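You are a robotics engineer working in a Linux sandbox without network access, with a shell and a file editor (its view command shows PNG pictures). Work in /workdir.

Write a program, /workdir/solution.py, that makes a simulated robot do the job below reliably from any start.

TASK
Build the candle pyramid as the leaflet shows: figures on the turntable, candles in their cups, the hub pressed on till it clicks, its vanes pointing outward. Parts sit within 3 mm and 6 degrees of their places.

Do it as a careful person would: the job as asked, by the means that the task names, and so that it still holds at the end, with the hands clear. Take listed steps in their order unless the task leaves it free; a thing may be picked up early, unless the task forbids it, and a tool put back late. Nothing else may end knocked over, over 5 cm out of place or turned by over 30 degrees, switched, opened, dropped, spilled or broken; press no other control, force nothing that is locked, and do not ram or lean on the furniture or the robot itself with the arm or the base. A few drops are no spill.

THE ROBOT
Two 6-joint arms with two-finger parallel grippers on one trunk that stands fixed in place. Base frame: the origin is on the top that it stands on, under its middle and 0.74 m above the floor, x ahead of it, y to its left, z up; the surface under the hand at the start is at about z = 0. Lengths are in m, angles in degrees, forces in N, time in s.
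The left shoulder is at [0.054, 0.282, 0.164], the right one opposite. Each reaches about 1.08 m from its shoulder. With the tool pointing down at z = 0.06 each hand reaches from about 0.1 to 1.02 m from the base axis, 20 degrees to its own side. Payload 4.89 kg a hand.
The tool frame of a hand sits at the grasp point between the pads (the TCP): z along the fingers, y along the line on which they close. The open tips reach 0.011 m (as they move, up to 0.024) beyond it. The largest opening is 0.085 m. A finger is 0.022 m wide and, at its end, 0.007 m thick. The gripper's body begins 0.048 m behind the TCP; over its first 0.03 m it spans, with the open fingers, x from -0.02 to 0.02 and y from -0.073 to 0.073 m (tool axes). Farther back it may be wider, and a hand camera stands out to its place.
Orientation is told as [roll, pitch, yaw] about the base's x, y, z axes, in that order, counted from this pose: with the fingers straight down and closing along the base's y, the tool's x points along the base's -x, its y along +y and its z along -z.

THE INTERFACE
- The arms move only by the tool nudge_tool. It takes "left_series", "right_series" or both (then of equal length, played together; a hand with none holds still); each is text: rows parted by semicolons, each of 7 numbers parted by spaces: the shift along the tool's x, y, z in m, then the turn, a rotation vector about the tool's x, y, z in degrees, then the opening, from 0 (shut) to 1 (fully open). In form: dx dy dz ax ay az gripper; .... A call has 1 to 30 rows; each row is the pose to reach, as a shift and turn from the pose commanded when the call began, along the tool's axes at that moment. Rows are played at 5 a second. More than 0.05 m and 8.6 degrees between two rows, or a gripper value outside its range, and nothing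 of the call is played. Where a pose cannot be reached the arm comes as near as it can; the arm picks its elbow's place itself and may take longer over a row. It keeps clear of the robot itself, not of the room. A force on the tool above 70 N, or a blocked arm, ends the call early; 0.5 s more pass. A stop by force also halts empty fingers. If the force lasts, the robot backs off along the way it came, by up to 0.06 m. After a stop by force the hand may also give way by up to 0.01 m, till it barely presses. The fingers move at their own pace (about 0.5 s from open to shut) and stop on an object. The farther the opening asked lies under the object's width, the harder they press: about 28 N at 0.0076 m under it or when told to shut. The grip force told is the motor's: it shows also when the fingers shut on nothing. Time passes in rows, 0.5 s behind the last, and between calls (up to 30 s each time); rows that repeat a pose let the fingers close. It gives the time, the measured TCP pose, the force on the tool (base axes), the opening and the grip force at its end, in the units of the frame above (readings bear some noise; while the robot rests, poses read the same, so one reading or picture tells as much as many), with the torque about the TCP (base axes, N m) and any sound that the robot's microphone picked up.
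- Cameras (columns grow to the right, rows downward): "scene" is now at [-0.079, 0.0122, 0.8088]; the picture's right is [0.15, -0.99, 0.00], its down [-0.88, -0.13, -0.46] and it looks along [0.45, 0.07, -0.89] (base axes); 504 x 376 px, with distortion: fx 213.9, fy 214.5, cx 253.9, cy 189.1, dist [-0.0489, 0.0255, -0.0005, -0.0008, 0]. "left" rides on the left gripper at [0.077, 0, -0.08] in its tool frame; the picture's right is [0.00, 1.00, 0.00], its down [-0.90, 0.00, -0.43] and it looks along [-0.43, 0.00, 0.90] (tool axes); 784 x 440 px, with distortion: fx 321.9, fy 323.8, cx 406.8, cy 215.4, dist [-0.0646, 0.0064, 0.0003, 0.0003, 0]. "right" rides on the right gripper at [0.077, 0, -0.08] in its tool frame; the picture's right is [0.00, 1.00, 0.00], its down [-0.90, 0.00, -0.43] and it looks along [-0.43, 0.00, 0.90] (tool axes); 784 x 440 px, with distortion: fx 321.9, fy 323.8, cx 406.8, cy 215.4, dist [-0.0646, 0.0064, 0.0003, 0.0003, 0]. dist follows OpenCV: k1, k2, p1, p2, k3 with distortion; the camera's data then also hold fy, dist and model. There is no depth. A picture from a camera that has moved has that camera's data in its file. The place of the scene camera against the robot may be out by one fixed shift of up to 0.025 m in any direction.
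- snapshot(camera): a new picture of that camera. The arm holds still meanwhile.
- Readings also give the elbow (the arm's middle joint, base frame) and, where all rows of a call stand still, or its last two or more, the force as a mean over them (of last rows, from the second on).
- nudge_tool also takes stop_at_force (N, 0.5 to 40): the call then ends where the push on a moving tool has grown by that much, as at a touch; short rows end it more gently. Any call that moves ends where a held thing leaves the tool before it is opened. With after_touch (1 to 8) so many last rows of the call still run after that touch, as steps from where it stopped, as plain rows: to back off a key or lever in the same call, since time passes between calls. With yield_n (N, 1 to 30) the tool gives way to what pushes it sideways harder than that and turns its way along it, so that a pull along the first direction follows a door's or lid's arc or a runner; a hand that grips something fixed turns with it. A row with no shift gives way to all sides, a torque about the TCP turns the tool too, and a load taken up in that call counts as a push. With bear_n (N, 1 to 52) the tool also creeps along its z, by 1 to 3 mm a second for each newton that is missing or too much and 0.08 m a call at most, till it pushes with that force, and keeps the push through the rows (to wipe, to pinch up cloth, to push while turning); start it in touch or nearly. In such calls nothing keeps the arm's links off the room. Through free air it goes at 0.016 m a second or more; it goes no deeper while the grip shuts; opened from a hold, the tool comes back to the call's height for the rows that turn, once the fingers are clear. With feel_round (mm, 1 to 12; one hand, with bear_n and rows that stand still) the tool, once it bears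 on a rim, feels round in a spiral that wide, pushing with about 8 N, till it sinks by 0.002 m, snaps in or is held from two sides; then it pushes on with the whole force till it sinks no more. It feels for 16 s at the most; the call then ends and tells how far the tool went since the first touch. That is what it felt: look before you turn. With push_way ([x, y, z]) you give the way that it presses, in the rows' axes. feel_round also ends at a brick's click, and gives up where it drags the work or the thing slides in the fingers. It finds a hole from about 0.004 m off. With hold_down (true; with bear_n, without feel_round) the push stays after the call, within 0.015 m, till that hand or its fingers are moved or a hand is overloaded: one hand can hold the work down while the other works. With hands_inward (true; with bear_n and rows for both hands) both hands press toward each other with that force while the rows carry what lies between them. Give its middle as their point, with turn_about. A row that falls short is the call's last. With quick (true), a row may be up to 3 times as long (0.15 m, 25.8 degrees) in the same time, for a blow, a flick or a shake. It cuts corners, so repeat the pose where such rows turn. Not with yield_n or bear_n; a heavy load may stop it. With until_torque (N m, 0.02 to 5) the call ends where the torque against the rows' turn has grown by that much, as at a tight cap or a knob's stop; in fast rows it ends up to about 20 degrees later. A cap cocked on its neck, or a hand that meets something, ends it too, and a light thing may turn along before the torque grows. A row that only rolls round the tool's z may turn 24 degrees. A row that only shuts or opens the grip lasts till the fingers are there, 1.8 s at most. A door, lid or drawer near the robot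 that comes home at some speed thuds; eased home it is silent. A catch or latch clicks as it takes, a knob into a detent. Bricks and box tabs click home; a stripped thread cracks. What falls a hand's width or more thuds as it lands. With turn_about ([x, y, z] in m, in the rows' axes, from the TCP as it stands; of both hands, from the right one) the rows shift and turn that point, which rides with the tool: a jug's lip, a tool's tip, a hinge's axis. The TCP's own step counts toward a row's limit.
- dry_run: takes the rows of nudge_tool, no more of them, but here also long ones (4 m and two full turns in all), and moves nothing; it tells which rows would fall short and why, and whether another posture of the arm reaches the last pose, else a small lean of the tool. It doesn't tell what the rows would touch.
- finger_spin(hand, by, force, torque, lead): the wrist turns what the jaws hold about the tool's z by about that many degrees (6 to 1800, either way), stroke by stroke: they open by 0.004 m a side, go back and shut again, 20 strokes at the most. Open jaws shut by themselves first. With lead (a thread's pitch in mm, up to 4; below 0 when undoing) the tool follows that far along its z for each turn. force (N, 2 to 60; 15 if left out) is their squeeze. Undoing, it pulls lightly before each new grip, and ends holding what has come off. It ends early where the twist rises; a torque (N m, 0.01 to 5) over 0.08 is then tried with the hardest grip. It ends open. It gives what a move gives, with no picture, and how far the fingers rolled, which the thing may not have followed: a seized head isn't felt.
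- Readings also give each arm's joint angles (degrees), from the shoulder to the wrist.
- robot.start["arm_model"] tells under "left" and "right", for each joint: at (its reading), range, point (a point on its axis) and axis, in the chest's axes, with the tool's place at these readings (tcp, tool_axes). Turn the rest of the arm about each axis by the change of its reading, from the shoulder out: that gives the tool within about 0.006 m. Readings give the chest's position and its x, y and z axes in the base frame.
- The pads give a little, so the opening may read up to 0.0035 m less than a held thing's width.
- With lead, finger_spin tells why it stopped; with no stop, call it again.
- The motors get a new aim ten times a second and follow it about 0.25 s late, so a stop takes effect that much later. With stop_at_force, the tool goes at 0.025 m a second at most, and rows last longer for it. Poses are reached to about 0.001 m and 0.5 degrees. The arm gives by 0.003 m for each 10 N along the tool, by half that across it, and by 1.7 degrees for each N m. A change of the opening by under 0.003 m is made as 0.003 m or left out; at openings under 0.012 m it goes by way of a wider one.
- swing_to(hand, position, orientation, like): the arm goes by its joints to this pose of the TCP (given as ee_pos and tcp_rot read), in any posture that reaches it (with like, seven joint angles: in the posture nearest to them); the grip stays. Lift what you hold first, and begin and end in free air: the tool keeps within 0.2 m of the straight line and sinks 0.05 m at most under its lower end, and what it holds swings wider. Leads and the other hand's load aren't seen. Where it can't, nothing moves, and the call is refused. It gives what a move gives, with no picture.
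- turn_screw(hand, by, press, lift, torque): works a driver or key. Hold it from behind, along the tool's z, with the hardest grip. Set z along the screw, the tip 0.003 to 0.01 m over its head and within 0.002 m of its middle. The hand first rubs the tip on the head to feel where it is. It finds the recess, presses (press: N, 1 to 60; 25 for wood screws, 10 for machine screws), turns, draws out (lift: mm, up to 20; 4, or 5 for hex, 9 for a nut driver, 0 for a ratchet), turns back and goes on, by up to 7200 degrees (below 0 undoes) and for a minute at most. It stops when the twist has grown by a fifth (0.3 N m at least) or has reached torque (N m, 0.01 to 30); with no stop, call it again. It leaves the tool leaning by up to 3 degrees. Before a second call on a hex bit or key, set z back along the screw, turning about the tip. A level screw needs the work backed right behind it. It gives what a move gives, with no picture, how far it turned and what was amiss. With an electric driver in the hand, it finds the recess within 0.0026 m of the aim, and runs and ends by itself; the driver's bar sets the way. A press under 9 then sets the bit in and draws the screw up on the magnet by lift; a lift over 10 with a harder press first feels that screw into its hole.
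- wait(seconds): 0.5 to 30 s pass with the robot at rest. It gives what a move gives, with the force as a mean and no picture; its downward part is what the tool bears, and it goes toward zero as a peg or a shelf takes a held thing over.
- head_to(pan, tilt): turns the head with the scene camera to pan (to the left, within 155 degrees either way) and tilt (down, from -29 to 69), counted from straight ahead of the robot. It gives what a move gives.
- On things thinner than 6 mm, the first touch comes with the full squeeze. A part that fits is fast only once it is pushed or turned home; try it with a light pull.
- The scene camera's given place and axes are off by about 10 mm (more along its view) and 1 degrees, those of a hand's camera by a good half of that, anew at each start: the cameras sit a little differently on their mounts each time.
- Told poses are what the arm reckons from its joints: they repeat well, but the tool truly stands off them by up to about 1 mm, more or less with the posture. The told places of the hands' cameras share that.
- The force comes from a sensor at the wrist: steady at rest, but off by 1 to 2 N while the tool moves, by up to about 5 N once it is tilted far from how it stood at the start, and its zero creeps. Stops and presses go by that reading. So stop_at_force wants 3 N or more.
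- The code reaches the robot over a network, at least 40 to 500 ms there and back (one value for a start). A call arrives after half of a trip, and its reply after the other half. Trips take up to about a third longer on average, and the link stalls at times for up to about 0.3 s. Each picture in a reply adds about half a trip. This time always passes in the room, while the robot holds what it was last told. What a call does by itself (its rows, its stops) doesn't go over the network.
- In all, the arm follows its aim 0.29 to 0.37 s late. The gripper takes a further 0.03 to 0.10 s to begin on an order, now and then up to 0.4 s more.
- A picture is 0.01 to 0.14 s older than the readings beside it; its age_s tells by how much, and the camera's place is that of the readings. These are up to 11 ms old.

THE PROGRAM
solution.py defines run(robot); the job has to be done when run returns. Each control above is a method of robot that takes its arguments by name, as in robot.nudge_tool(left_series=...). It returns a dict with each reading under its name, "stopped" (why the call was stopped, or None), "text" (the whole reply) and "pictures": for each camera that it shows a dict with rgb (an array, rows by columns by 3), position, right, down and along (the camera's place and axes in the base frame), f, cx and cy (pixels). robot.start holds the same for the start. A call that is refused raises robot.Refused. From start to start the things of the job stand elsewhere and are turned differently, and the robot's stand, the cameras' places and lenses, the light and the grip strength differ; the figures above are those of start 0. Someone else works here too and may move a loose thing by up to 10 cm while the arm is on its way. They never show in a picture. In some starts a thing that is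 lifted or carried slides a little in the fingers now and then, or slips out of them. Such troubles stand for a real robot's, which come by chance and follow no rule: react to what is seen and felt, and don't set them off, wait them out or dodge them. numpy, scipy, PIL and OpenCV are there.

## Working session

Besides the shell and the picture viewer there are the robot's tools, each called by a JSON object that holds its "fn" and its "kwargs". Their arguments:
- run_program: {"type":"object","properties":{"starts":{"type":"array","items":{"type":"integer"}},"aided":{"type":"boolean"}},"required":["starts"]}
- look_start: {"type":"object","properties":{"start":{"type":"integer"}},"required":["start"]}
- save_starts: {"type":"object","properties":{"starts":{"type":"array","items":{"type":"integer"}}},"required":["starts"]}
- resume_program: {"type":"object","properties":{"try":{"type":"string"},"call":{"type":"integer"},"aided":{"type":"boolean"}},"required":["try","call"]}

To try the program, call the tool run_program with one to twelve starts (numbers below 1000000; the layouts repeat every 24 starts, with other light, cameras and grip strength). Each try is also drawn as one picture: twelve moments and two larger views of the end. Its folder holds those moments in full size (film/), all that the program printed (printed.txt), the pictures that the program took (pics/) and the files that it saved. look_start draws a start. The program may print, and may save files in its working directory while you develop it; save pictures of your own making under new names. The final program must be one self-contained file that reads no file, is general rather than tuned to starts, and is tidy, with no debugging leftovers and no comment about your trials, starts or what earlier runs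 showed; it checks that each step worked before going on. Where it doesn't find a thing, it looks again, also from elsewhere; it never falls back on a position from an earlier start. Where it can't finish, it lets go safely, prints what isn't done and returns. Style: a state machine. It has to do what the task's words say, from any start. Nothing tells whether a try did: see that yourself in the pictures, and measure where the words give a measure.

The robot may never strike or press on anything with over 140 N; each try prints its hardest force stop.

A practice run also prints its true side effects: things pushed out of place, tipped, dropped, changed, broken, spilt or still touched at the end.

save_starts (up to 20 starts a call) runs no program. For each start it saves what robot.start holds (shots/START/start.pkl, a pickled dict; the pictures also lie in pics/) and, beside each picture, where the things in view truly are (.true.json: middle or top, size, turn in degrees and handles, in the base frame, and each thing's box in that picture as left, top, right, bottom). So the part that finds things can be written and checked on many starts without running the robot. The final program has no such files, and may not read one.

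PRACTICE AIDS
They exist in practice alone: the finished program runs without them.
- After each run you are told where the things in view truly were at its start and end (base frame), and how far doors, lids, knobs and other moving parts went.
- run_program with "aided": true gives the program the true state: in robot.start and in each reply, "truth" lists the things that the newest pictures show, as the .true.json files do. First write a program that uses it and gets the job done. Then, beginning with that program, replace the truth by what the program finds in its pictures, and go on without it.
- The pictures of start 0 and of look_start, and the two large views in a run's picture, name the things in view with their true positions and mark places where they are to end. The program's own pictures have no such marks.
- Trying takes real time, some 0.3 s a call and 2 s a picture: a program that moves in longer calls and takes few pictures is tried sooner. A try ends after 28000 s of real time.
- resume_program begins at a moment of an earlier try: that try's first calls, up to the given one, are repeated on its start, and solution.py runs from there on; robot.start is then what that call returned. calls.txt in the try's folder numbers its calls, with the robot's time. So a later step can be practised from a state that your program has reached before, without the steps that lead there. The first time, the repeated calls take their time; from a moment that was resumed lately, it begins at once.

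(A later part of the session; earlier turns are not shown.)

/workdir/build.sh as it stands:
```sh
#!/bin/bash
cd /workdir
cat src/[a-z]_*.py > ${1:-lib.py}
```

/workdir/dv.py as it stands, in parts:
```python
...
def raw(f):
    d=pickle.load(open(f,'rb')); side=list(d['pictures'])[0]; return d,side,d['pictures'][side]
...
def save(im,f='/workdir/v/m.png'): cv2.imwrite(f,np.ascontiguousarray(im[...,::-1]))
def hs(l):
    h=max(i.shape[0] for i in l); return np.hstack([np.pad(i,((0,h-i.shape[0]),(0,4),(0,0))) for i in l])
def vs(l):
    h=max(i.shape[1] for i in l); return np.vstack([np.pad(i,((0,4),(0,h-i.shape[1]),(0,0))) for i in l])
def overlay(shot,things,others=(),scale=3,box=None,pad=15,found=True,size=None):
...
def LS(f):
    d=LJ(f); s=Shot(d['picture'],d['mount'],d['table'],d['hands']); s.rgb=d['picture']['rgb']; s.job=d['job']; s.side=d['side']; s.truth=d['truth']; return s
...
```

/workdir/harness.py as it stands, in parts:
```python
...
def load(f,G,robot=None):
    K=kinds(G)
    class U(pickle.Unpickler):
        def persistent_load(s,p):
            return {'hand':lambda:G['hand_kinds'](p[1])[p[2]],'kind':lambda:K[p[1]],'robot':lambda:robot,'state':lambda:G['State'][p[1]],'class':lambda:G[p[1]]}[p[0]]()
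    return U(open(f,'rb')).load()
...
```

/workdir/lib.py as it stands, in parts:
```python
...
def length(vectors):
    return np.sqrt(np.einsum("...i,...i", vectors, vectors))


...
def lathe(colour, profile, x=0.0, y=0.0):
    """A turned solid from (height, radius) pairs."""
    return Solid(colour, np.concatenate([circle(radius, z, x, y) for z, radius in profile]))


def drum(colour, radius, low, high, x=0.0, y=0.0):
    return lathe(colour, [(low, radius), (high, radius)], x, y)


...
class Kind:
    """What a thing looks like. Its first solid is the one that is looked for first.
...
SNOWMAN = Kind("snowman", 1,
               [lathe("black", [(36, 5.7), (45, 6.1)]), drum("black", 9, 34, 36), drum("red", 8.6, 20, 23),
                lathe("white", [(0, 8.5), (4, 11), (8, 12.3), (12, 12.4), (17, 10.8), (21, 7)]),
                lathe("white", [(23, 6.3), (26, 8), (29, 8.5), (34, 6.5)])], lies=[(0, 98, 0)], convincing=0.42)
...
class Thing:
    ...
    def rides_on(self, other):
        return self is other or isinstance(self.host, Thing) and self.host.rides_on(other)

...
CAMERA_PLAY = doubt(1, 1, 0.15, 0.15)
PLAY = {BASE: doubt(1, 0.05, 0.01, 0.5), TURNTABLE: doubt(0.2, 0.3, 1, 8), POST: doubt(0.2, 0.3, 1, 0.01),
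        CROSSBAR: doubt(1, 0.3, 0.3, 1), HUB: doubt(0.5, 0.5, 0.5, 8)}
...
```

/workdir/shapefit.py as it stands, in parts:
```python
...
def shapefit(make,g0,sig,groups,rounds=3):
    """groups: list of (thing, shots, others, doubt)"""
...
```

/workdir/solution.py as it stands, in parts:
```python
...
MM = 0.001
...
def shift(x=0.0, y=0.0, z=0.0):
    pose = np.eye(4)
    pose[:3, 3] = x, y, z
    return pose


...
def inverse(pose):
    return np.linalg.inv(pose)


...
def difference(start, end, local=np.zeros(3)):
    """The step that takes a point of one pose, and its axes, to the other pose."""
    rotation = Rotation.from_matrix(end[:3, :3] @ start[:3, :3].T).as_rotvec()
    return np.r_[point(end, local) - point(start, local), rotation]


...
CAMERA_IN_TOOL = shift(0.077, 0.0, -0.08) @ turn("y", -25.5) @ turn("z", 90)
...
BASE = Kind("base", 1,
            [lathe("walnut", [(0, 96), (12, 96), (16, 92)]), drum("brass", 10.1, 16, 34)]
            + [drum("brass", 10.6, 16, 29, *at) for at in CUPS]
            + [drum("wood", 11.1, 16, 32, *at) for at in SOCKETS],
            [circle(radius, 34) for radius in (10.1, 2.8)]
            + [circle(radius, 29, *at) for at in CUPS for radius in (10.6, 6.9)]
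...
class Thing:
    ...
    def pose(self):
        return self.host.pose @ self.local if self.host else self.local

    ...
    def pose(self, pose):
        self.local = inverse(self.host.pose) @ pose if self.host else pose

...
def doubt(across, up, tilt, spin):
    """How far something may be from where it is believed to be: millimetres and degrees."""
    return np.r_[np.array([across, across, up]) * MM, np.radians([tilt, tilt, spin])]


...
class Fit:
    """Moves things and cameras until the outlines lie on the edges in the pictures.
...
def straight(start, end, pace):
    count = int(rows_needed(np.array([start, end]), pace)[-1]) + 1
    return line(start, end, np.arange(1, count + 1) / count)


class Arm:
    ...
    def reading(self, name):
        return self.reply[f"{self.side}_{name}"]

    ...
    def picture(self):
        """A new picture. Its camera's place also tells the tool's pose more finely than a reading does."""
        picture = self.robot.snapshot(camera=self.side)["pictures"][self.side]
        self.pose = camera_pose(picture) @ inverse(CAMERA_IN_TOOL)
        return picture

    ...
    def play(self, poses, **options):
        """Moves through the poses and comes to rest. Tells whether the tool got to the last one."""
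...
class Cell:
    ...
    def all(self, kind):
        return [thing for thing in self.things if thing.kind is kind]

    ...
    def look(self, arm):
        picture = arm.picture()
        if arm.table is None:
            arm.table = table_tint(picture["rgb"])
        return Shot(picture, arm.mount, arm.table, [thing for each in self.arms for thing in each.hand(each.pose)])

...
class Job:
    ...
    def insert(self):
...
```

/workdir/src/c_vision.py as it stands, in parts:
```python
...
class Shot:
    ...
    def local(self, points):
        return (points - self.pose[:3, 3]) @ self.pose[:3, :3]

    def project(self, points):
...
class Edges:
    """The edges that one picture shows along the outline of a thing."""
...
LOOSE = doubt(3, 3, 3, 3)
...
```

```bash
cd /workdir && ls runs/012_start13/job_02[01]*; ./build.sh solution.py; cat >> solution.py <<'E'

def run(robot):
    import sys; sys.path.insert(0,'/workdir')
    import harness,glob
    job=harness.load(glob.glob('/workdir/runs/012_start13/job_0210_*')[0],globals(),robot)
    c=job.cell; a=job.arm; B=c.all(BASE)[0]
    np.set_printoptions(suppress=True,precision=2,linewidth=200,floatmode='fixed',sign=' ')
    def see():
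        s=c.look(a); Fit([([s],doubt(3,3,1,1))]).run([B],[s],c.things,(4,2,1.5,1.5)); return a.pose.copy(), s.pose@inverse(a.mount)@inverse(CAMERA_IN_TOOL)
    T0,V0=see(); C=T0.copy()
    f=lambda A,B_:np.r_[difference(A,B_)[:3]*1e3,np.degrees(difference(A,B_)[3:])]
    out=open('log.txt','w')
    for d,kw in [((0,0,0),{})]*2+[((0.3,0,0),{})]*4+[((-0.3,0,0),{})]*4+[((0,0.3,0),{})]*3+[((0,0,-2),{})]*3+[((0,0,0),{'stop_at_force':4})]*2+[((0,0.3,0),{'stop_at_force':4})]*3+[((0,0,-2),{'stop_at_force':4})]*3+[(None,{})]*2:
        if d is None: robot.wait(seconds=2)
        else:
            a.pose=C; C=shift(*np.array(d)*MM)@C; a.play([C],**kw)
        T,V=see(); print(f(T0,C)[:3],'told-cmd',f(C,T),'vis-told',f(V0,V)-f(T0,T),kw and 'f',file=out)
E
```

```text
runs/012_start13/job_0205_CARRY.pkl
runs/012_start13/job_0210_LINE_UP.pkl
```

{"fn": "resume_program", "kwargs": {"try": "012_start13", "call": 210}}

```text
start 13: the program ran to its end; ended at 446 s after 53 calls; force stops 0; side effects: cp post1 is still touched; picture: runs/013_start13/film.png
truly, at the start (base frame, m): pyramid base middle [0.335, 0.022, 0.017], turned -85.0 degrees; turntable middle [0.051, 0.18, 0.093], turned -97.0 degrees; turned fir middle [0.461, 0.169, 0.028], turned -164.0 degrees; snowman middle [0.166, 0.335, 0.023], turned 124.0 degrees; turned post middle [0.38, 0.412, 0.093], turned -97.0 degrees; turned post middle [0.374, 0.367, 0.093], turned -97.0 degrees; small candle middle [0.369, 0.321, 0.044], turned -97.0 degrees; small candle middle [0.363, 0.275, 0.044], turned -97.0 degrees; small candle middle [0.358, 0.23, 0.044], turned -97.0 degrees; small candle middle [0.353, 0.184, 0.044], turned -97.0 degrees; crossbar middle [0.456, -0.317, 0.006],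 turned -1.0 degrees; fan vane middle [0.29, -0.123, 0.018], turned 0.0 degrees; fan vane middle [0.29, -0.185, 0.018], turned 0.0 degrees; fan vane middle [0.29, -0.247, 0.018], turned 0.0 degrees; fan vane middle [0.475, -0.121, 0.018], turned 1.0 degrees; fan vane middle [0.477, -0.183, 0.018], turned 1.0 degrees
truly, at the end (base frame, m): pyramid base middle [0.335, 0.022, 0.017], turned -85.0 degrees; turntable middle [0.335, 0.022, 0.116], turned 96.0 degrees; turned fir middle [0.368, 0.025, 0.071], turned -51.0 degrees; snowman middle [0.302, 0.019, 0.066], turned 8.0 degrees; turned post middle [0.341, -0.047, 0.13], turned 40.0 degrees; turned post middle [0.328, 0.094, 0.101], turned 139.0 degrees; small candle middle [0.369, 0.321, 0.044], turned -97.0 degrees; small candle middle [0.363, 0.275, 0.044], turned -97.0 degrees; small candle middle [0.358, 0.23, 0.044], turned -97.0 degrees; small candle middle [0.353, 0.184, 0.044], turned -97.0 degrees; crossbar middle [0.456, -0.317, 0.006], turned -1.0 degrees; fan vane middle [0.29, -0.123, 0.018], turned 0.0 degrees; fan vane middle [0.29, -0.185, 0.018], turned 0.0 degrees; fan vane middle [0.29, -0.247, 0.018], turned 0.0 degrees; fan vane middle [0.475, -0.121, 0.018], turned 1.0 degrees; fan vane middle [0.477, -0.183, 0.018], turned 1.0 degrees
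```

```bash
cd /workdir; cat runs/013*/log.txt
```

```text
[ 0.00  0.00  0.00] told-cmd [-0.10  0.01  0.00 -0.00  0.00 -0.01] vis-told [ 0.04 -0.04 -0.04  0.00 -0.01  0.00] {}
[ 0.00  0.00  0.00] told-cmd [-0.10  0.01  0.00 -0.00  0.00 -0.01] vis-told [ 0.05 -0.06 -0.03  0.00 -0.01  0.01] {}
[ 0.30  0.00  0.00] told-cmd [-0.40  0.01  0.00 -0.00  0.00 -0.01] vis-told [ 0.06 -0.06 -0.05  0.00  0.00 -0.00] {}
[ 0.60  0.00  0.00] told-cmd [ 0.49  0.31 -0.07 -0.02  0.03 -0.02] vis-told [-0.09  0.01 -0.08  0.02 -0.00  0.01] {}
[ 0.90  0.00  0.00] told-cmd [ 0.19  0.31 -0.07 -0.02  0.03 -0.02] vis-told [-0.11 -0.03 -0.05  0.03 -0.01  0.01] {}
[ 1.20  0.00  0.00] told-cmd [-0.01 -0.46 -0.16 -0.01  0.03 -0.03] vis-told [ 0.12 -0.22 -0.09  0.02  0.01  0.00] {}
[ 0.90  0.00  0.00] told-cmd [ 0.29 -0.46 -0.17 -0.01  0.03 -0.03] vis-told [ 0.15 -0.26 -0.10  0.04  0.01  0.00] {}
[ 0.60  0.00  0.00] told-cmd [ 0.60 -0.46 -0.17 -0.01  0.02 -0.03] vis-told [ 0.11 -0.27 -0.09  0.04  0.00  0.00] {}
[ 0.30  0.00  0.00] told-cmd [-0.31  0.10 -0.19 -0.01  0.02 -0.01] vis-told [ 0.04 -0.08 -0.05 -0.00 -0.00  0.00] {}
[ 0.00  0.00  0.00] told-cmd [-0.01  0.10 -0.28 -0.01  0.02 -0.01] vis-told [ 0.05 -0.10 -0.01  0.01 -0.00  0.01] {}
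[ 0.00  0.30  0.00] told-cmd [-0.01 -0.20 -0.28 -0.01  0.02 -0.01] vis-told [ 0.05 -0.09  0.00  0.00 -0.01  0.01] {}
[ 0.00  0.60  0.00] told-cmd [-0.01 -0.50 -0.28 -0.01  0.02 -0.01] vis-told [ 0.07 -0.09  0.00  0.00  0.00  0.02] {}
[ 0.00  0.90  0.00] told-cmd [-0.19  0.21 -0.31 -0.03  0.00 -0.03] vis-told [-0.07 -0.18 -0.03  0.03  0.01  0.01] {}
[ 0.00  0.90 -2.00] told-cmd [-0.20  0.02  0.62 -0.01  0.02 -0.02] vis-told [ 0.05 -0.02 -0.09  0.03  0.03  0.02] {}
[ 0.00  0.90 -4.00] told-cmd [-0.19  0.05  0.51  0.00  0.01 -0.03] vis-told [ 0.03 -0.01 -0.05  0.01  0.04  0.03] {}
[ 0.00  0.90 -6.00] told-cmd [-0.30  0.05  0.43 -0.00  0.02 -0.03] vis-told [ 0.05 -0.07 -0.09  0.03 -0.00  0.01] {}
[ 0.00  0.90 -6.00] told-cmd [-0.30  0.05  0.43 -0.00  0.02 -0.03] vis-told [ 0.08 -0.07 -0.08  0.03  0.00  0.02] f
[ 0.00  0.90 -6.00] told-cmd [-0.30  0.05  0.43 -0.00  0.02 -0.03] vis-told [ 0.02 -0.07 -0.06  0.03 -0.02  0.02] f
[ 0.00  1.20 -6.00] told-cmd [-0.30 -0.25  0.44 -0.00  0.03 -0.03] vis-told [ 0.05 -0.10 -0.06  0.03 -0.01  0.02] f
[ 0.00  1.50 -6.00] told-cmd [ 0.89 -0.17  0.13 -0.00  0.02 -0.02] vis-told [-0.21 -0.08  0.15  0.02 -0.01  0.02] f
[ 0.00  1.80 -6.00] told-cmd [ 0.89 -0.48  0.23 -0.01  0.02 -0.02] vis-told [-0.21 -0.06  0.10  0.02 -0.01  0.02] f
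[ 0.00  1.80 -8.00] told-cmd [ 0.40  0.56  0.34  0.01  0.02 -0.04] vis-told [-0.01 -0.13 -0.12  0.00 -0.01  0.02] f
[  0.00   1.80 -10.00] told-cmd [ 0.39  0.62  0.33 -0.01  0.02 -0.02] vis-told [-0.06 -0.22 -0.22  0.02 -0.03 -0.00] f
[  0.00   1.80 -12.00] told-cmd [ 0.41  0.70  0.29 -0.02  0.00 -0.02] vis-told [-0.18 -0.24 -0.03  0.03 -0.05  0.01] f
[  0.00   1.80 -12.00] told-cmd [ 0.41  0.70  0.28 -0.03  0.00 -0.02] vis-told [-0.19 -0.20  0.02  0.02 -0.04  0.00] {}
[  0.00   1.80 -12.00] told-cmd [ 0.41  0.70  0.29 -0.02  0.00 -0.02] vis-told [-0.16 -0.19  0.00  0.02 -0.04  0.00] {}
```

```bash
cd /workdir && ./build.sh solution.py; cat >> solution.py <<'E'

def run(robot):
    import sys; sys.path.insert(0,'/workdir')
    import harness,glob
    job=harness.load(glob.glob('/workdir/runs/012_start13/job_0210_*')[0],globals(),robot)
    c=job.cell; a=job.arm; B=c.all(BASE)[0]
    np.set_printoptions(suppress=True,precision=2,linewidth=200,floatmode='fixed',sign=' ')
    def see():
        a.picture(); return a.pose.copy()
    T0=see(); C=T0.copy()
    f=lambda A,B_:np.r_[difference(A,B_)[:3]*1e3,np.degrees(difference(A,B_)[3:])]
    out=open('log.txt','w'); rng=np.random.default_rng(0)
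    for name,via,pace in (('diag',[(4,0,5),(0,0,4)],.002),('vert',[(0,0,6)],.002),('slant',[(3,0,8)],.002),('diagslow',[(4,0,5),(0,0,4)],.001),('direct',[],.005)):
        for k in range(7):
            a.pose=C; N=shift(*rng.uniform(-1,1,2)*MM*(3 if name=='direct' else 1))@T0
            W=[C]+[shift(*np.array(v)*MM)@N for v in via]+[N]
            a.play(np.concatenate([straight(p,q,pace) for p,q in zip(W,W[1:])])); d=f(C,N)[:2]; C=N
            ee=(np.array(a.reading('ee_pos'))-C[:3,3])*1e3
            T=see(); print(name,d,'told-cmd',f(C,T),'ee',ee,file=out)
E
```

```text
(no output)
```

{"fn": "resume_program", "kwargs": {"try": "012_start13", "call": 210}}

```text
start 13: the program ran to its end; ended at 511 s after 71 calls; force stops 0; side effects: cp post1 is still touched; picture: runs/014_start13/film.png
truly, at the start (base frame, m): pyramid base middle [0.335, 0.022, 0.017], turned -85.0 degrees; turntable middle [0.051, 0.18, 0.093], turned -97.0 degrees; turned fir middle [0.461, 0.169, 0.028], turned -164.0 degrees; snowman middle [0.166, 0.335, 0.023], turned 124.0 degrees; turned post middle [0.38, 0.412, 0.093], turned -97.0 degrees; turned post middle [0.374, 0.367, 0.093], turned -97.0 degrees; small candle middle [0.369, 0.321, 0.044], turned -97.0 degrees; small candle middle [0.363, 0.275, 0.044], turned -97.0 degrees; small candle middle [0.358, 0.23, 0.044], turned -97.0 degrees; small candle middle [0.353, 0.184, 0.044], turned -97.0 degrees; crossbar middle [0.456, -0.317, 0.006], turned -1.0 degrees; fan vane middle [0.29, -0.123, 0.018], turned 0.0 degrees; fan vane middle [0.29, -0.185, 0.018], turned 0.0 degrees; fan vane middle [0.29, -0.247, 0.018], turned 0.0 degrees; fan vane middle [0.475, -0.121, 0.018], turned 1.0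 degrees; fan vane middle [0.477, -0.183, 0.018], turned 1.0 degrees
truly, at the end (base frame, m): pyramid base middle [0.335, 0.022, 0.017], turned -85.0 degrees; turntable middle [0.335, 0.022, 0.116], turned 96.0 degrees; turned fir middle [0.368, 0.025, 0.071], turned -51.0 degrees; snowman middle [0.302, 0.019, 0.066], turned 8.0 degrees; turned post middle [0.34, -0.052, 0.142], turned 40.0 degrees; turned post middle [0.328, 0.094, 0.101], turned 139.0 degrees; small candle middle [0.369, 0.321, 0.044], turned -97.0 degrees; small candle middle [0.363, 0.275, 0.044], turned -97.0 degrees; small candle middle [0.358, 0.23, 0.044], turned -97.0 degrees; small candle middle [0.353, 0.184, 0.044], turned -97.0 degrees; crossbar middle [0.456, -0.317, 0.006], turned -1.0 degrees; fan vane middle [0.29, -0.123, 0.018], turned 0.0 degrees; fan vane middle [0.29, -0.185, 0.018], turned 0.0 degrees; fan vane middle [0.29, -0.247, 0.018], turned 0.0 degrees; fan vane middle [0.475, -0.121, 0.018], turned 1.0 degrees; fan vane middle [0.477, -0.183, 0.018], turned 1.0 degrees
```

```bash
cd /workdir; cat runs/014*/log.txt
```

```text
diag [ 0.27 -0.46] told-cmd [-0.05 -0.21  0.19 -0.01 -0.00 -0.03] ee [-0.70 -0.07  0.30]
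diag [-1.19 -0.51] told-cmd [-0.07 -0.22  0.38 -0.03  0.00 -0.02] ee [-0.31  0.13  0.60]
diag [ 1.54  1.79] told-cmd [-0.32 -0.11 -0.10 -0.01  0.00 -0.02] ee [-0.76  0.14  0.00]
diag [-0.41 -0.37] told-cmd [-0.29 -0.11  0.50  0.01 -0.00 -0.03] ee [-0.64  0.01  0.40]
diag [-0.13  0.41] told-cmd [-0.28 -0.16 -0.21  0.01 -0.01 -0.00] ee [-0.82 -0.00 -0.30]
diag [ 0.54 -1.86] told-cmd [-0.19  0.03 -0.03 -0.00 -0.02 -0.03] ee [-0.36  0.26  0.20]
diag [ 0.08  0.06] told-cmd [-0.38 -0.12  0.47 -0.00 -0.02 -0.03] ee [-0.64  0.10  0.70]
vert [-0.26  0.28] told-cmd [-0.12 -0.21  0.27 -0.00 -0.02 -0.03] ee [-0.39  0.01  0.50]
vert [ 0.27  0.73] told-cmd [ 0.17  0.54 -0.29 -0.01  0.01 -0.02] ee [-0.26  0.38 -0.10]
vert [-1.13 -0.24] told-cmd [-0.67  0.10  0.19 -0.01 -0.01 -0.03] ee [-0.83  0.32  0.20]
vert [-0.54 -0.60] told-cmd [ 0.14 -0.02  0.13 -0.01  0.02 -0.03] ee [-0.29  0.02  0.10]
vert [ 1.28  1.05] told-cmd [-0.50  0.03  0.16 -0.01 -0.02 -0.03] ee [-0.97  0.27  0.30]
vert [-0.11 -0.53] told-cmd [-0.12 -0.03 -0.20 -0.01  0.01 -0.03] ee [-0.46  0.10  0.00]
vert [ 0.76  1.19] told-cmd [-0.39  0.06  0.61 -0.00  0.01 -0.02] ee [-0.52  0.20  0.60]
slant [-0.62 -0.66] told-cmd [-0.26 -0.28  0.00 -0.01  0.00 -0.02] ee [-0.50 -0.34  0.20]
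slant [ 0.01 -0.52] told-cmd [-0.37  0.44  0.10 -0.01  0.00 -0.02] ee [-0.61  0.49  0.30]
slant [-1.11  0.67] told-cmd [-0.35  0.38  0.09 -0.02 -0.00 -0.03] ee [-0.90  0.32  0.10]
slant [ 0.78 -0.82] told-cmd [-0.15 -0.51  0.00 -0.02  0.01 -0.02] ee [-0.48 -0.25  0.20]
slant [-0.08  1.16] told-cmd [-0.05  0.36  0.49 -0.01 -0.00 -0.03] ee [-0.40  0.69  0.60]
slant [ 0.90 -1.06] told-cmd [-0.14  0.11  0.48 -0.01 -0.01 -0.02] ee [-0.50  0.15  0.30]
slant [-0.73 -0.07] told-cmd [-0.30  0.42  0.39  0.00 -0.01 -0.04] ee [-0.47  0.62  0.50]
diagslow [ 0.05  0.03] told-cmd [-0.16 -0.22  0.20 -0.00  0.00 -0.04] ee [-0.62 -0.31  0.30]
diagslow [-0.41  1.10] told-cmd [-0.08 -0.35  0.81 -0.01  0.01 -0.03] ee [-0.41 -0.21  0.80]
diagslow [-0.33 -0.53] told-cmd [ 0.07 -0.08 -0.09  0.00  0.01 -0.04] ee [-0.38  0.02 -0.10]
diagslow [-0.29  0.42] told-cmd [-0.05 -0.50  0.01  0.00  0.01 -0.04] ee [-0.50 -0.40  0.00]
diagslow [ 1.41 -1.19] told-cmd [-0.15  0.16  0.19  0.00 -0.00 -0.03] ee [-0.40  0.59  0.30]
diagslow [ 0.18 -0.36] told-cmd [-0.24 -0.18  0.41 -0.01  0.01 -0.03] ee [-0.48 -0.15  0.30]
diagslow [-1.08  0.18] told-cmd [-0.55 -0.37  0.69 -0.02  0.00 -0.03] ee [-1.00 -0.03  0.50]
direct [ 0.03  2.48] told-cmd [-0.37 -0.64  0.68 -0.01 -0.01 -0.03] ee [-0.33 -0.21  0.60]
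direct [-1.32 -4.47] told-cmd [ 0.21  0.29  0.61 -0.01  0.01 -0.01] ee [-0.41  0.55  0.60]
direct [ 1.04  0.88] told-cmd [ 0.19 -0.24  0.51  0.01  0.00 -0.03] ee [-0.36  0.07  0.40]
direct [-1.88  2.29] told-cmd [ 0.08 -0.05  0.29 -0.00 -0.01 -0.02] ee [-0.47  0.38  0.40]
direct [ 1.25  0.55] told-cmd [-0.40 -0.01  0.13 -0.00  0.02 -0.02] ee [-0.72  0.03  0.50]
direct [-0.60  1.62] told-cmd [-0.48 -0.01  0.11 -0.01  0.01 -0.04] ee [-0.83  0.21  0.20]
direct [ 0.99 -5.02] told-cmd [-0.58 -0.20 -0.09 -0.00  0.01 -0.02] ee [-1.02  0.23  0.00]
```

```bash
cd /workdir && python3 - <<'E'
import re,numpy as np
np.set_printoptions(suppress=True,precision=2,linewidth=200)
num=lambda l:[np.array(x.split(),float) for x in re.findall(r'\[([^\]]*)\]',l)]
C=[];E=[]
for l in open('runs/013_start13/log.txt'):
    v=num(l); C.append(v[0]);E.append(v[1][:3])
c=np.zeros(3)
for l in open('runs/014_start13/log.txt'):
    v=num(l); c=c+np.r_[v[0],0]; C.append(c);E.append(v[1][:3])
C=np.array(C);E=np.array(E);P=C+E
P=P[np.r_[True,np.linalg.norm(np.diff(P,axis=0),axis=1)>0.2]]
g=np.arange(-2.2,2.2,0.04);K=np.stack(np.meshgrid(g,g,g[g>=-0.01]),-1).reshape(-1,3);K=K[np.linalg.norm(K,axis=1)>0.6]
S=np.abs(np.exp(2j*np.pi*K@P.T).mean(1)); print(len(P))
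for _ in range(8):
    i=S.argmax(); print(K[i],S[i].round(2),(1/np.linalg.norm(K[i])).round(2)); S[np.linalg.norm(K-K[i],axis=1)<0.35]=0
E
```

```text
47
[0.84 0.28 0.  ] 0.59 1.13
[-0.84 -0.28  0.  ] 0.59 1.13
[0.16 0.16 0.56] 0.52 1.66
[0.12 0.28 0.92] 0.49 1.03
[0.88 0.36 0.36] 0.48 0.98
[-1.84  1.    1.  ] 0.45 0.43
[ 1.76 -0.32  0.92] 0.45 0.5
[-0.6 -1.2  0. ] 0.44 0.75
```

```bash
cd /workdir && ./build.sh solution.py; cat >> solution.py <<'E'

def run(robot):
    import sys; sys.path.insert(0,'/workdir')
    import harness,glob
    job=harness.load(glob.glob('/workdir/runs/012_start13/job_0210_*')[0],globals(),robot)
    c=job.cell; a=job.arm; B=c.all(BASE)[0]
    np.set_printoptions(suppress=True,precision=1,linewidth=300,floatmode='fixed',sign=' ')
    a.picture(); T0=a.pose.copy(); C=[T0.copy()]
    out=open('log.txt','w')
    def go(*W):
        a.pose=C[0]; W=C+[shift(*np.array(v)*MM)@T0 for v in W]; a.play(np.concatenate([straight(p,q,.002) for p,q in zip(W,W[1:])])); C[0]=W[-1]
        return (np.array(a.reading('ee_pos'))-T0[:3,3])*1e3
    print('same\n',np.array([go((4,0,5),(0,0,4),(0,0,0)) for k in range(6)]+[go((0,-4,5),(0,0,4),(0,0,0)) for k in range(4)]+[go((0,0,6),(0,0,0)) for k in range(4)]).T,file=out)
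    print('x\n',np.array([go((0.2*k,0,0)) for k in range(21)]).T,file=out)
    print('y\n',np.array([go((4,0.2*k,0)) for k in range(21)]).T,file=out)
    print('z\n',np.array([go((4,4,-0.3*k)) for k in range(21)]).T,file=out)
    print('z3\n',np.array([go((4,4,-6-1.7*k)) for k in range(8)]).T,file=out)
E
```

```text
(no output)
```

{"fn": "resume_program", "kwargs": {"try": "012_start13", "call": 210}}

```text
start 13: the program ran to its end; ended at 539 s after 86 calls; force stops 0; side effects: cp post1 is still touched; picture: runs/015_start13/film.png
truly, at the start (base frame, m): pyramid base middle [0.335, 0.022, 0.017], turned -85.0 degrees; turntable middle [0.051, 0.18, 0.093], turned -97.0 degrees; turned fir middle [0.461, 0.169, 0.028], turned -164.0 degrees; snowman middle [0.166, 0.335, 0.023], turned 124.0 degrees; turned post middle [0.38, 0.412, 0.093], turned -97.0 degrees; turned post middle [0.374, 0.367, 0.093], turned -97.0 degrees; small candle middle [0.369, 0.321, 0.044], turned -97.0 degrees; small candle middle [0.363, 0.275, 0.044], turned -97.0 degrees; small candle middle [0.358, 0.23, 0.044], turned -97.0 degrees; small candle middle [0.353, 0.184, 0.044], turned -97.0 degrees; crossbar middle [0.456, -0.317, 0.006], turned -1.0 degrees; fan vane middle [0.29, -0.123, 0.018], turned 0.0 degrees; fan vane middle [0.29, -0.185, 0.018], turned 0.0 degrees; fan vane middle [0.29, -0.247, 0.018], turned 0.0 degrees; fan vane middle [0.475, -0.121, 0.018], turned 1.0 degrees; fan vane middle [0.477, -0.183, 0.018], turned 1.0 degrees
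truly, at the end (base frame, m): pyramid base middle [0.335, 0.022, 0.017], turned -85.0 degrees; turntable middle [0.335, 0.022, 0.116], turned 96.0 degrees; turned fir middle [0.368, 0.025, 0.071], turned -51.0 degrees; snowman middle [0.302, 0.019, 0.066], turned 8.0 degrees; turned post middle [0.346, -0.045, 0.124], turned 40.0 degrees; turned post middle [0.328, 0.094, 0.101], turned 139.0 degrees; small candle middle [0.369, 0.321, 0.044], turned -97.0 degrees; small candle middle [0.363, 0.275, 0.044], turned -97.0 degrees; small candle middle [0.358, 0.23, 0.044], turned -97.0 degrees; small candle middle [0.353, 0.184, 0.044], turned -97.0 degrees; crossbar middle [0.456, -0.317, 0.006], turned -1.0 degrees; fan vane middle [0.29, -0.123, 0.018], turned 0.0 degrees; fan vane middle [0.29, -0.185, 0.018], turned 0.0 degrees; fan vane middle [0.29, -0.247, 0.018], turned 0.0 degrees; fan vane middle [0.475, -0.121, 0.018], turned 1.0 degrees; fan vane middle [0.477, -0.183, 0.018], turned 1.0 degrees
```

```bash
cd /workdir; cat runs/015*/log.txt
```

```text
same
 [[-0.5 -0.6 -0.9 -0.8 -0.7 -0.7 -0.5 -0.6 -0.5 -0.6 -0.6 -0.5 -0.6 -0.6]
 [ 0.3  0.1  0.1 -0.0  0.2  0.1  0.2  0.6 -0.2 -0.1  0.1  0.3  0.4  0.6]
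 [ 0.3  0.4  0.6  0.2  0.4  0.5  0.6  0.5  0.1  0.5  0.4  0.1  0.3  0.3]]
x
 [[-0.6 -0.6 -0.6  0.2  0.2  0.4  0.4  0.4  1.4  1.4  1.4  1.4  1.4  2.5  2.5  2.5  2.5  3.4  3.4  3.4  3.4]
 [ 0.6  0.6  0.6  0.9  0.9 -0.0 -0.0 -0.0  0.3  0.3  0.3  0.3  0.3  0.7  0.7  0.7  0.7  0.2  0.2  0.1  0.1]
 [ 0.3  0.3  0.3  0.2  0.2  0.1  0.1  0.1  0.0  0.0  0.0  0.0  0.0 -0.3 -0.2 -0.2 -0.2 -1.0 -1.0 -1.0 -1.0]]
y
 [[ 3.4  3.4  4.3  4.3  3.9  3.9  3.9  3.9  3.9  4.0  4.0  3.2  3.2  3.2  3.2  3.2  4.0  4.0  4.0  4.0  4.0]
 [ 0.1  0.1  0.7  0.7  1.3  1.3  1.3  1.3  2.5  2.5  2.5  3.3  3.3  3.3  3.3  3.3  4.2  4.2  4.2  4.2  4.2]
 [-1.0 -1.0 -1.2 -1.2 -1.1 -1.2 -1.2 -1.2 -0.5 -0.5 -0.5 -0.7 -0.7 -0.7 -0.7 -0.7 -0.6 -0.7 -0.7 -0.7 -0.7]]
z
 [[ 4.0  4.0  4.0  4.0  4.1  4.1  4.1  4.3  4.3  4.3  4.3  4.2  4.2  4.2  4.1  4.1  4.1  3.9  3.9  3.9  3.9]
 [ 4.2  4.2  4.2  4.2  4.5  4.5  4.5  4.4  4.4  4.4  4.4  4.4  4.4  4.4  4.6  4.6  4.6  4.3  4.3  4.3  4.3]
 [-0.7 -0.7 -0.7 -0.7 -1.6 -1.6 -1.6 -2.9 -2.9 -2.9 -2.9 -4.1 -4.1 -4.1 -5.2 -5.2 -5.2 -6.1 -6.1 -6.0 -6.0]]
z3
 [[  3.9   4.0   3.9   4.0   4.0   3.8   3.9   4.0]
 [  4.3   4.4   4.4   4.5   4.4   4.6   4.5   4.5]
 [ -6.1  -8.4 -10.1 -11.1 -13.2 -15.2 -16.1 -18.2]]
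```

```bash
cd /workdir && python3 - <<'E'
from dv import *
ims=[]
for n,m in ((95,97),(97,105),(108,111),(109,112),(121,125),(122,126),(125,0),(126,0)):
    s=LS(f'runs/012_start13/shot_{n:04d}.pkl'); j=s.job; p=j.part
    c=s.project(p.middle); r=int(0.035/length(s.local(p.middle))*322); box=[int(c[0])-r,max(0,int(c[1])-r),int(c[0])+r,min(440,int(c[1])+r)]
    ims.append(overlay(s,[p],j.cell.things,box=box,size=(380,380)))
save(vs([hs(ims[:4]),hs(ims[4:])]))
E
cat shapefit.py
```

```text
from dv import *
from scipy.optimize import least_squares
def sd(poly,F):
    h=poly[cv2.convexHull(poly.astype(np.float32),clockwise=True,returnPoints=False).ravel()]
    n=unit(np.roll(h,-1,0)-h)@np.array([[0,1.],[-1,0]])
    return (F@n.T-(h*n).sum(1)).max(1)
def undist(s,F):
    K=np.array([[s.focal[0],0,s.centre[0]],[0,s.focal[1],s.centre[1]],[0,0,1]])
    return cv2.undistortPointsIter(F.reshape(-1,1,2),K,s.distortion,None,None,(3,30,1e-9)).reshape(-1,2)*322
def flat(s,P):
    l=s.local(P); return l[:,:2]/l[:,2:]*322
def shapefit(make,g0,sig,groups,rounds=3):
    """groups: list of (thing, shots, others, doubt)"""
    g=np.array(g0,float); sig=np.array(sig,float)*np.ones(len(g))
    for r in range(rounds):
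        K=make(g); obs=[]
        for T,S,O,d in groups:
            T.kind=K; Fit([([T],d)]).run([T],S,O,(2,1.5)); o=[]
            for s in S:
                e=Edges(s,T,O,2)
                if len(e.points)<3: continue
                P=flat(s,apply(T.pose,e.points))
                ids=np.argmin([np.abs(sd(flat(s,apply(T.pose,c)),P)) for c in [x.corners for x in K.solids]+K.rims],0)
                o.append((s,undist(s,e.found),ids,np.sqrt(np.abs(e.weights))))
            obs.append(o)
        def res(x):
            K=make(g+x[:len(g)]); R=[(g+x[:len(g)]-g0)/sig*0.3]; C=[x.corners for x in K.solids]+K.rims
            for (T,S,O,d),o,st in zip(groups,obs,x[len(g):].reshape(-1,6)):
                pose=motion(st*d,T.pose[:3,3])@T.pose; R.append(st*0.3)
                for s,F,ids,w in o:
                    for i in np.unique(ids): R.append(sd(flat(s,apply(pose,C[i])),F[ids==i])*w[ids==i])
            return np.concatenate(R)
        def jac(x):
            r=res(x); return np.array([(res(x+1e-2*e)-r)/1e-2 for e in np.eye(len(x))]).T
        o=least_squares(res,np.zeros(len(g)+6*len(groups)),jac,loss='cauchy',f_scale=0.5,max_nfev=6)
        for (T,S,O,d),st in zip(groups,o.x[len(g):].reshape(-1,6)): T.pose=motion(st*d,T.pose[:3,3])@T.pose
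        g=g+o.x[:len(g)]
    print(np.median(np.abs(o.fun)).round(3),g.round(2).tolist())
    for T,*_ in groups: T.kind=make(g)
    return g
```

View /workdir/v/m.png

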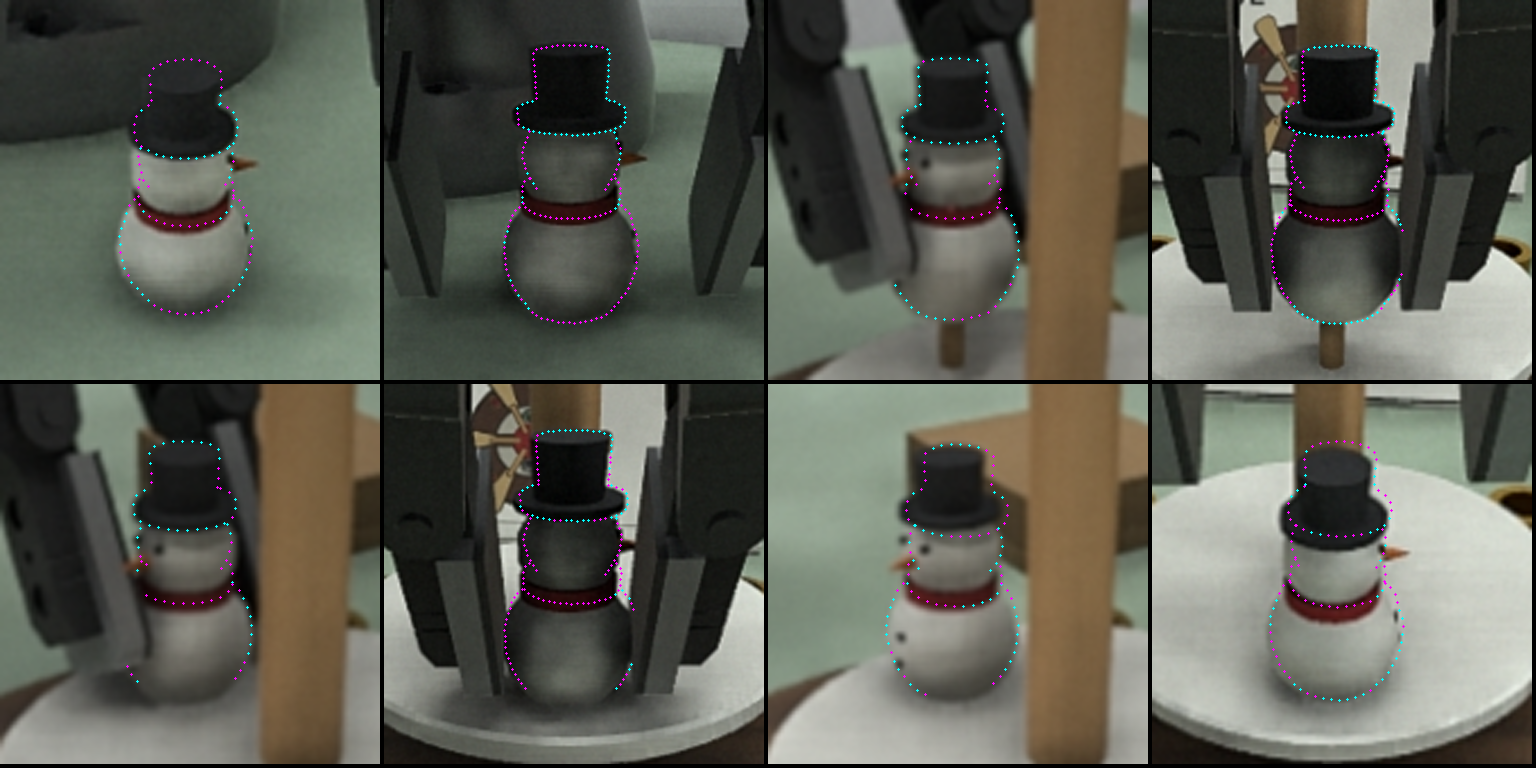

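```bash
cd /workdir && ls runs/004_start0 | tr '\n' ' '; ls v | tr '\n' ' '; python3 - <<'E'
from dv import *
fs=sorted(glob.glob('runs/004_start0/*leaf*.pkl')); print(fs)
ims=[raw(f)[2]['rgb'][::-1,::-1] for f in fs]
if ims: save(vs([hs(ims[i:i+2]) for i in range(0,min(len(ims),6),2)]))
E
```

```text
bar0.pkl bar1.pkl base0.pkl base1.pkl calls.txt cand0.pkl film film.png hub0.pkl leaf0.pkl leaf1.pkl leaf2.pkl leaf3.pkl pics post0.pkl printed.txt snow0.pkl solution.py tt0.pkl vane0.pkl vane1.pkl vane2.pkl a.png b.png c.png cal13.pkl cal14.pkl cal20.pkl cal5.pkl cal7.pkl cal9.pkl m.png m2.png o1.txt scenes0.png scenes1.png scenes2.png scenes3.png w13.pkl w14.pkl w20.pkl w5.pkl w7.pkl w9.pkl ['runs/004_start0/leaf0.pkl', 'runs/004_start0/leaf1.pkl', 'runs/004_start0/leaf2.pkl', 'runs/004_start0/leaf3.pkl']
```

View /workdir/v/m.png

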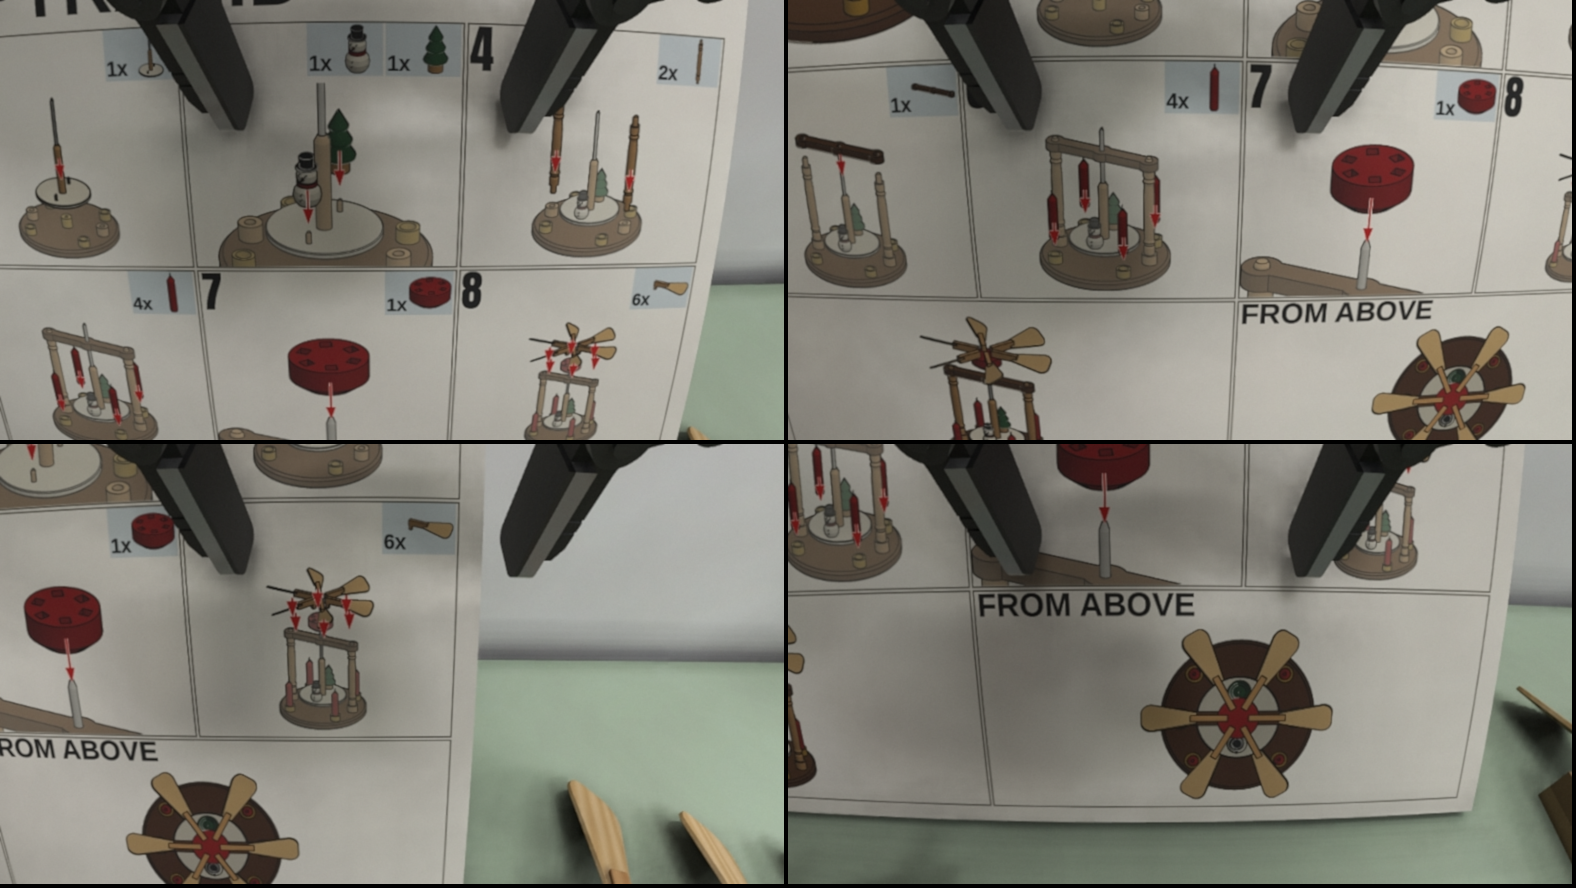

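```bash
cd /workdir && cat >> dv.py <<'E'
def pairs(run):
    """(job after, two shots) for every two-view measurement"""
    fs=sorted(glob.glob(f'runs/{run}*/shot_*.pkl')); N=[int(f[-8:-4]) for f in fs]
    for i in range(len(fs)-1):
        if N[i+1]==N[i]+1: yield N[i],fs[i],fs[i+1]
def pair(run,n,fit=True):
    S=[LS(f'runs/{run}*/shot_{k:04d}.pkl') for k in (n,n+1)]; j=S[1].job; c=j.cell
    if fit:
        G=[t for t in c.things if t.rides_on(c.all(BASE)[0]) and t is not j.part]
        Fit([([s],CAMERA_PLAY) for s in S]+[([t],PLAY.get(t.kind,doubt(.5,.5,1,1))) for t in G]+[([j.part],LOOSE)]).run(G+[j.part],S,c.things,(6,4,2.5,1.5,1.5))
    return j,S
def zoom(s,things,others,at,r,size=380):
    c=s.project(at); r=int(r/length(s.local(at))*322); box=[max(0,int(c[0])-r),max(0,int(c[1])-r),min(784,int(c[0])+r),min(440,int(c[1])+r)]
    return overlay(s,things,others,box=box,size=(size,size))
E
cat > t4.py <<'E'
from shapefit import *
P=[(n,*pair('012',n)) for n,a,b in pairs('012') if n>100]
print([(n,j.part.kind.name[:3]) for n,j,S in P])
def ball(c,r,lo,hi,n=7):
    a=np.linspace(np.arcsin(np.clip((lo-c)/r,-.99,.99)),np.arcsin(np.clip((hi-c)/r,-.99,.99)),n); return list(zip(c+r*np.sin(a),r*np.cos(a)))
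def snow(g): return Kind('snowman',1,[lathe('black',[(g[5],g[0]),(45,g[1])]),drum('black',g[3],g[4],g[5]),drum('red',g[6],g[7],g[8]),lathe('white',ball(g[9],g[10],0,21)),lathe('white',ball(g[11],g[2],22,34.5))])
G=[(j.cell.all(SNOWMAN)[0],S,j.cell.things,doubt(1,1,2,1)) for n,j,S in P]
G=[g for g in G if sum(len(Edges(s,g[0],g[2],2).points) for s in g[1])>100]
g=shapefit(snow,[5.7,6.1,8.5,9,34,36,8.6,20,23,10,12.4,29],1,G,4)
save(vs([hs([zoom(s,[T],O,T.middle,.03,250) for T,S,O,d in G[i:i+3] for s in S]) for i in (0,5,8)]))
E
OMP_NUM_THREADS=1 python3 t4.py
```

```text
[(105, 'sno'), (108, 'sno'), (111, 'sno'), (114, 'sno'), (117, 'sno'), (121, 'sno'), (125, 'sno'), (145, 'fir'), (148, 'fir'), (152, 'fir'), (156, 'fir'), (176, 'pos'), (179, 'pos'), (182, 'pos'), (186, 'pos'), (190, 'pos'), (211, 'pos'), (214, 'pos'), (217, 'pos'), (220, 'pos'), (223, 'pos'), (227, 'pos'), (230, 'pos'), (234, 'pos'), (238, 'pos')]
0.138 [5.88, 6.45, 9.04, 9.39, 34.03, 35.48, 8.74, 18.59, 22.01, 9.13, 12.47, 27.01]
```

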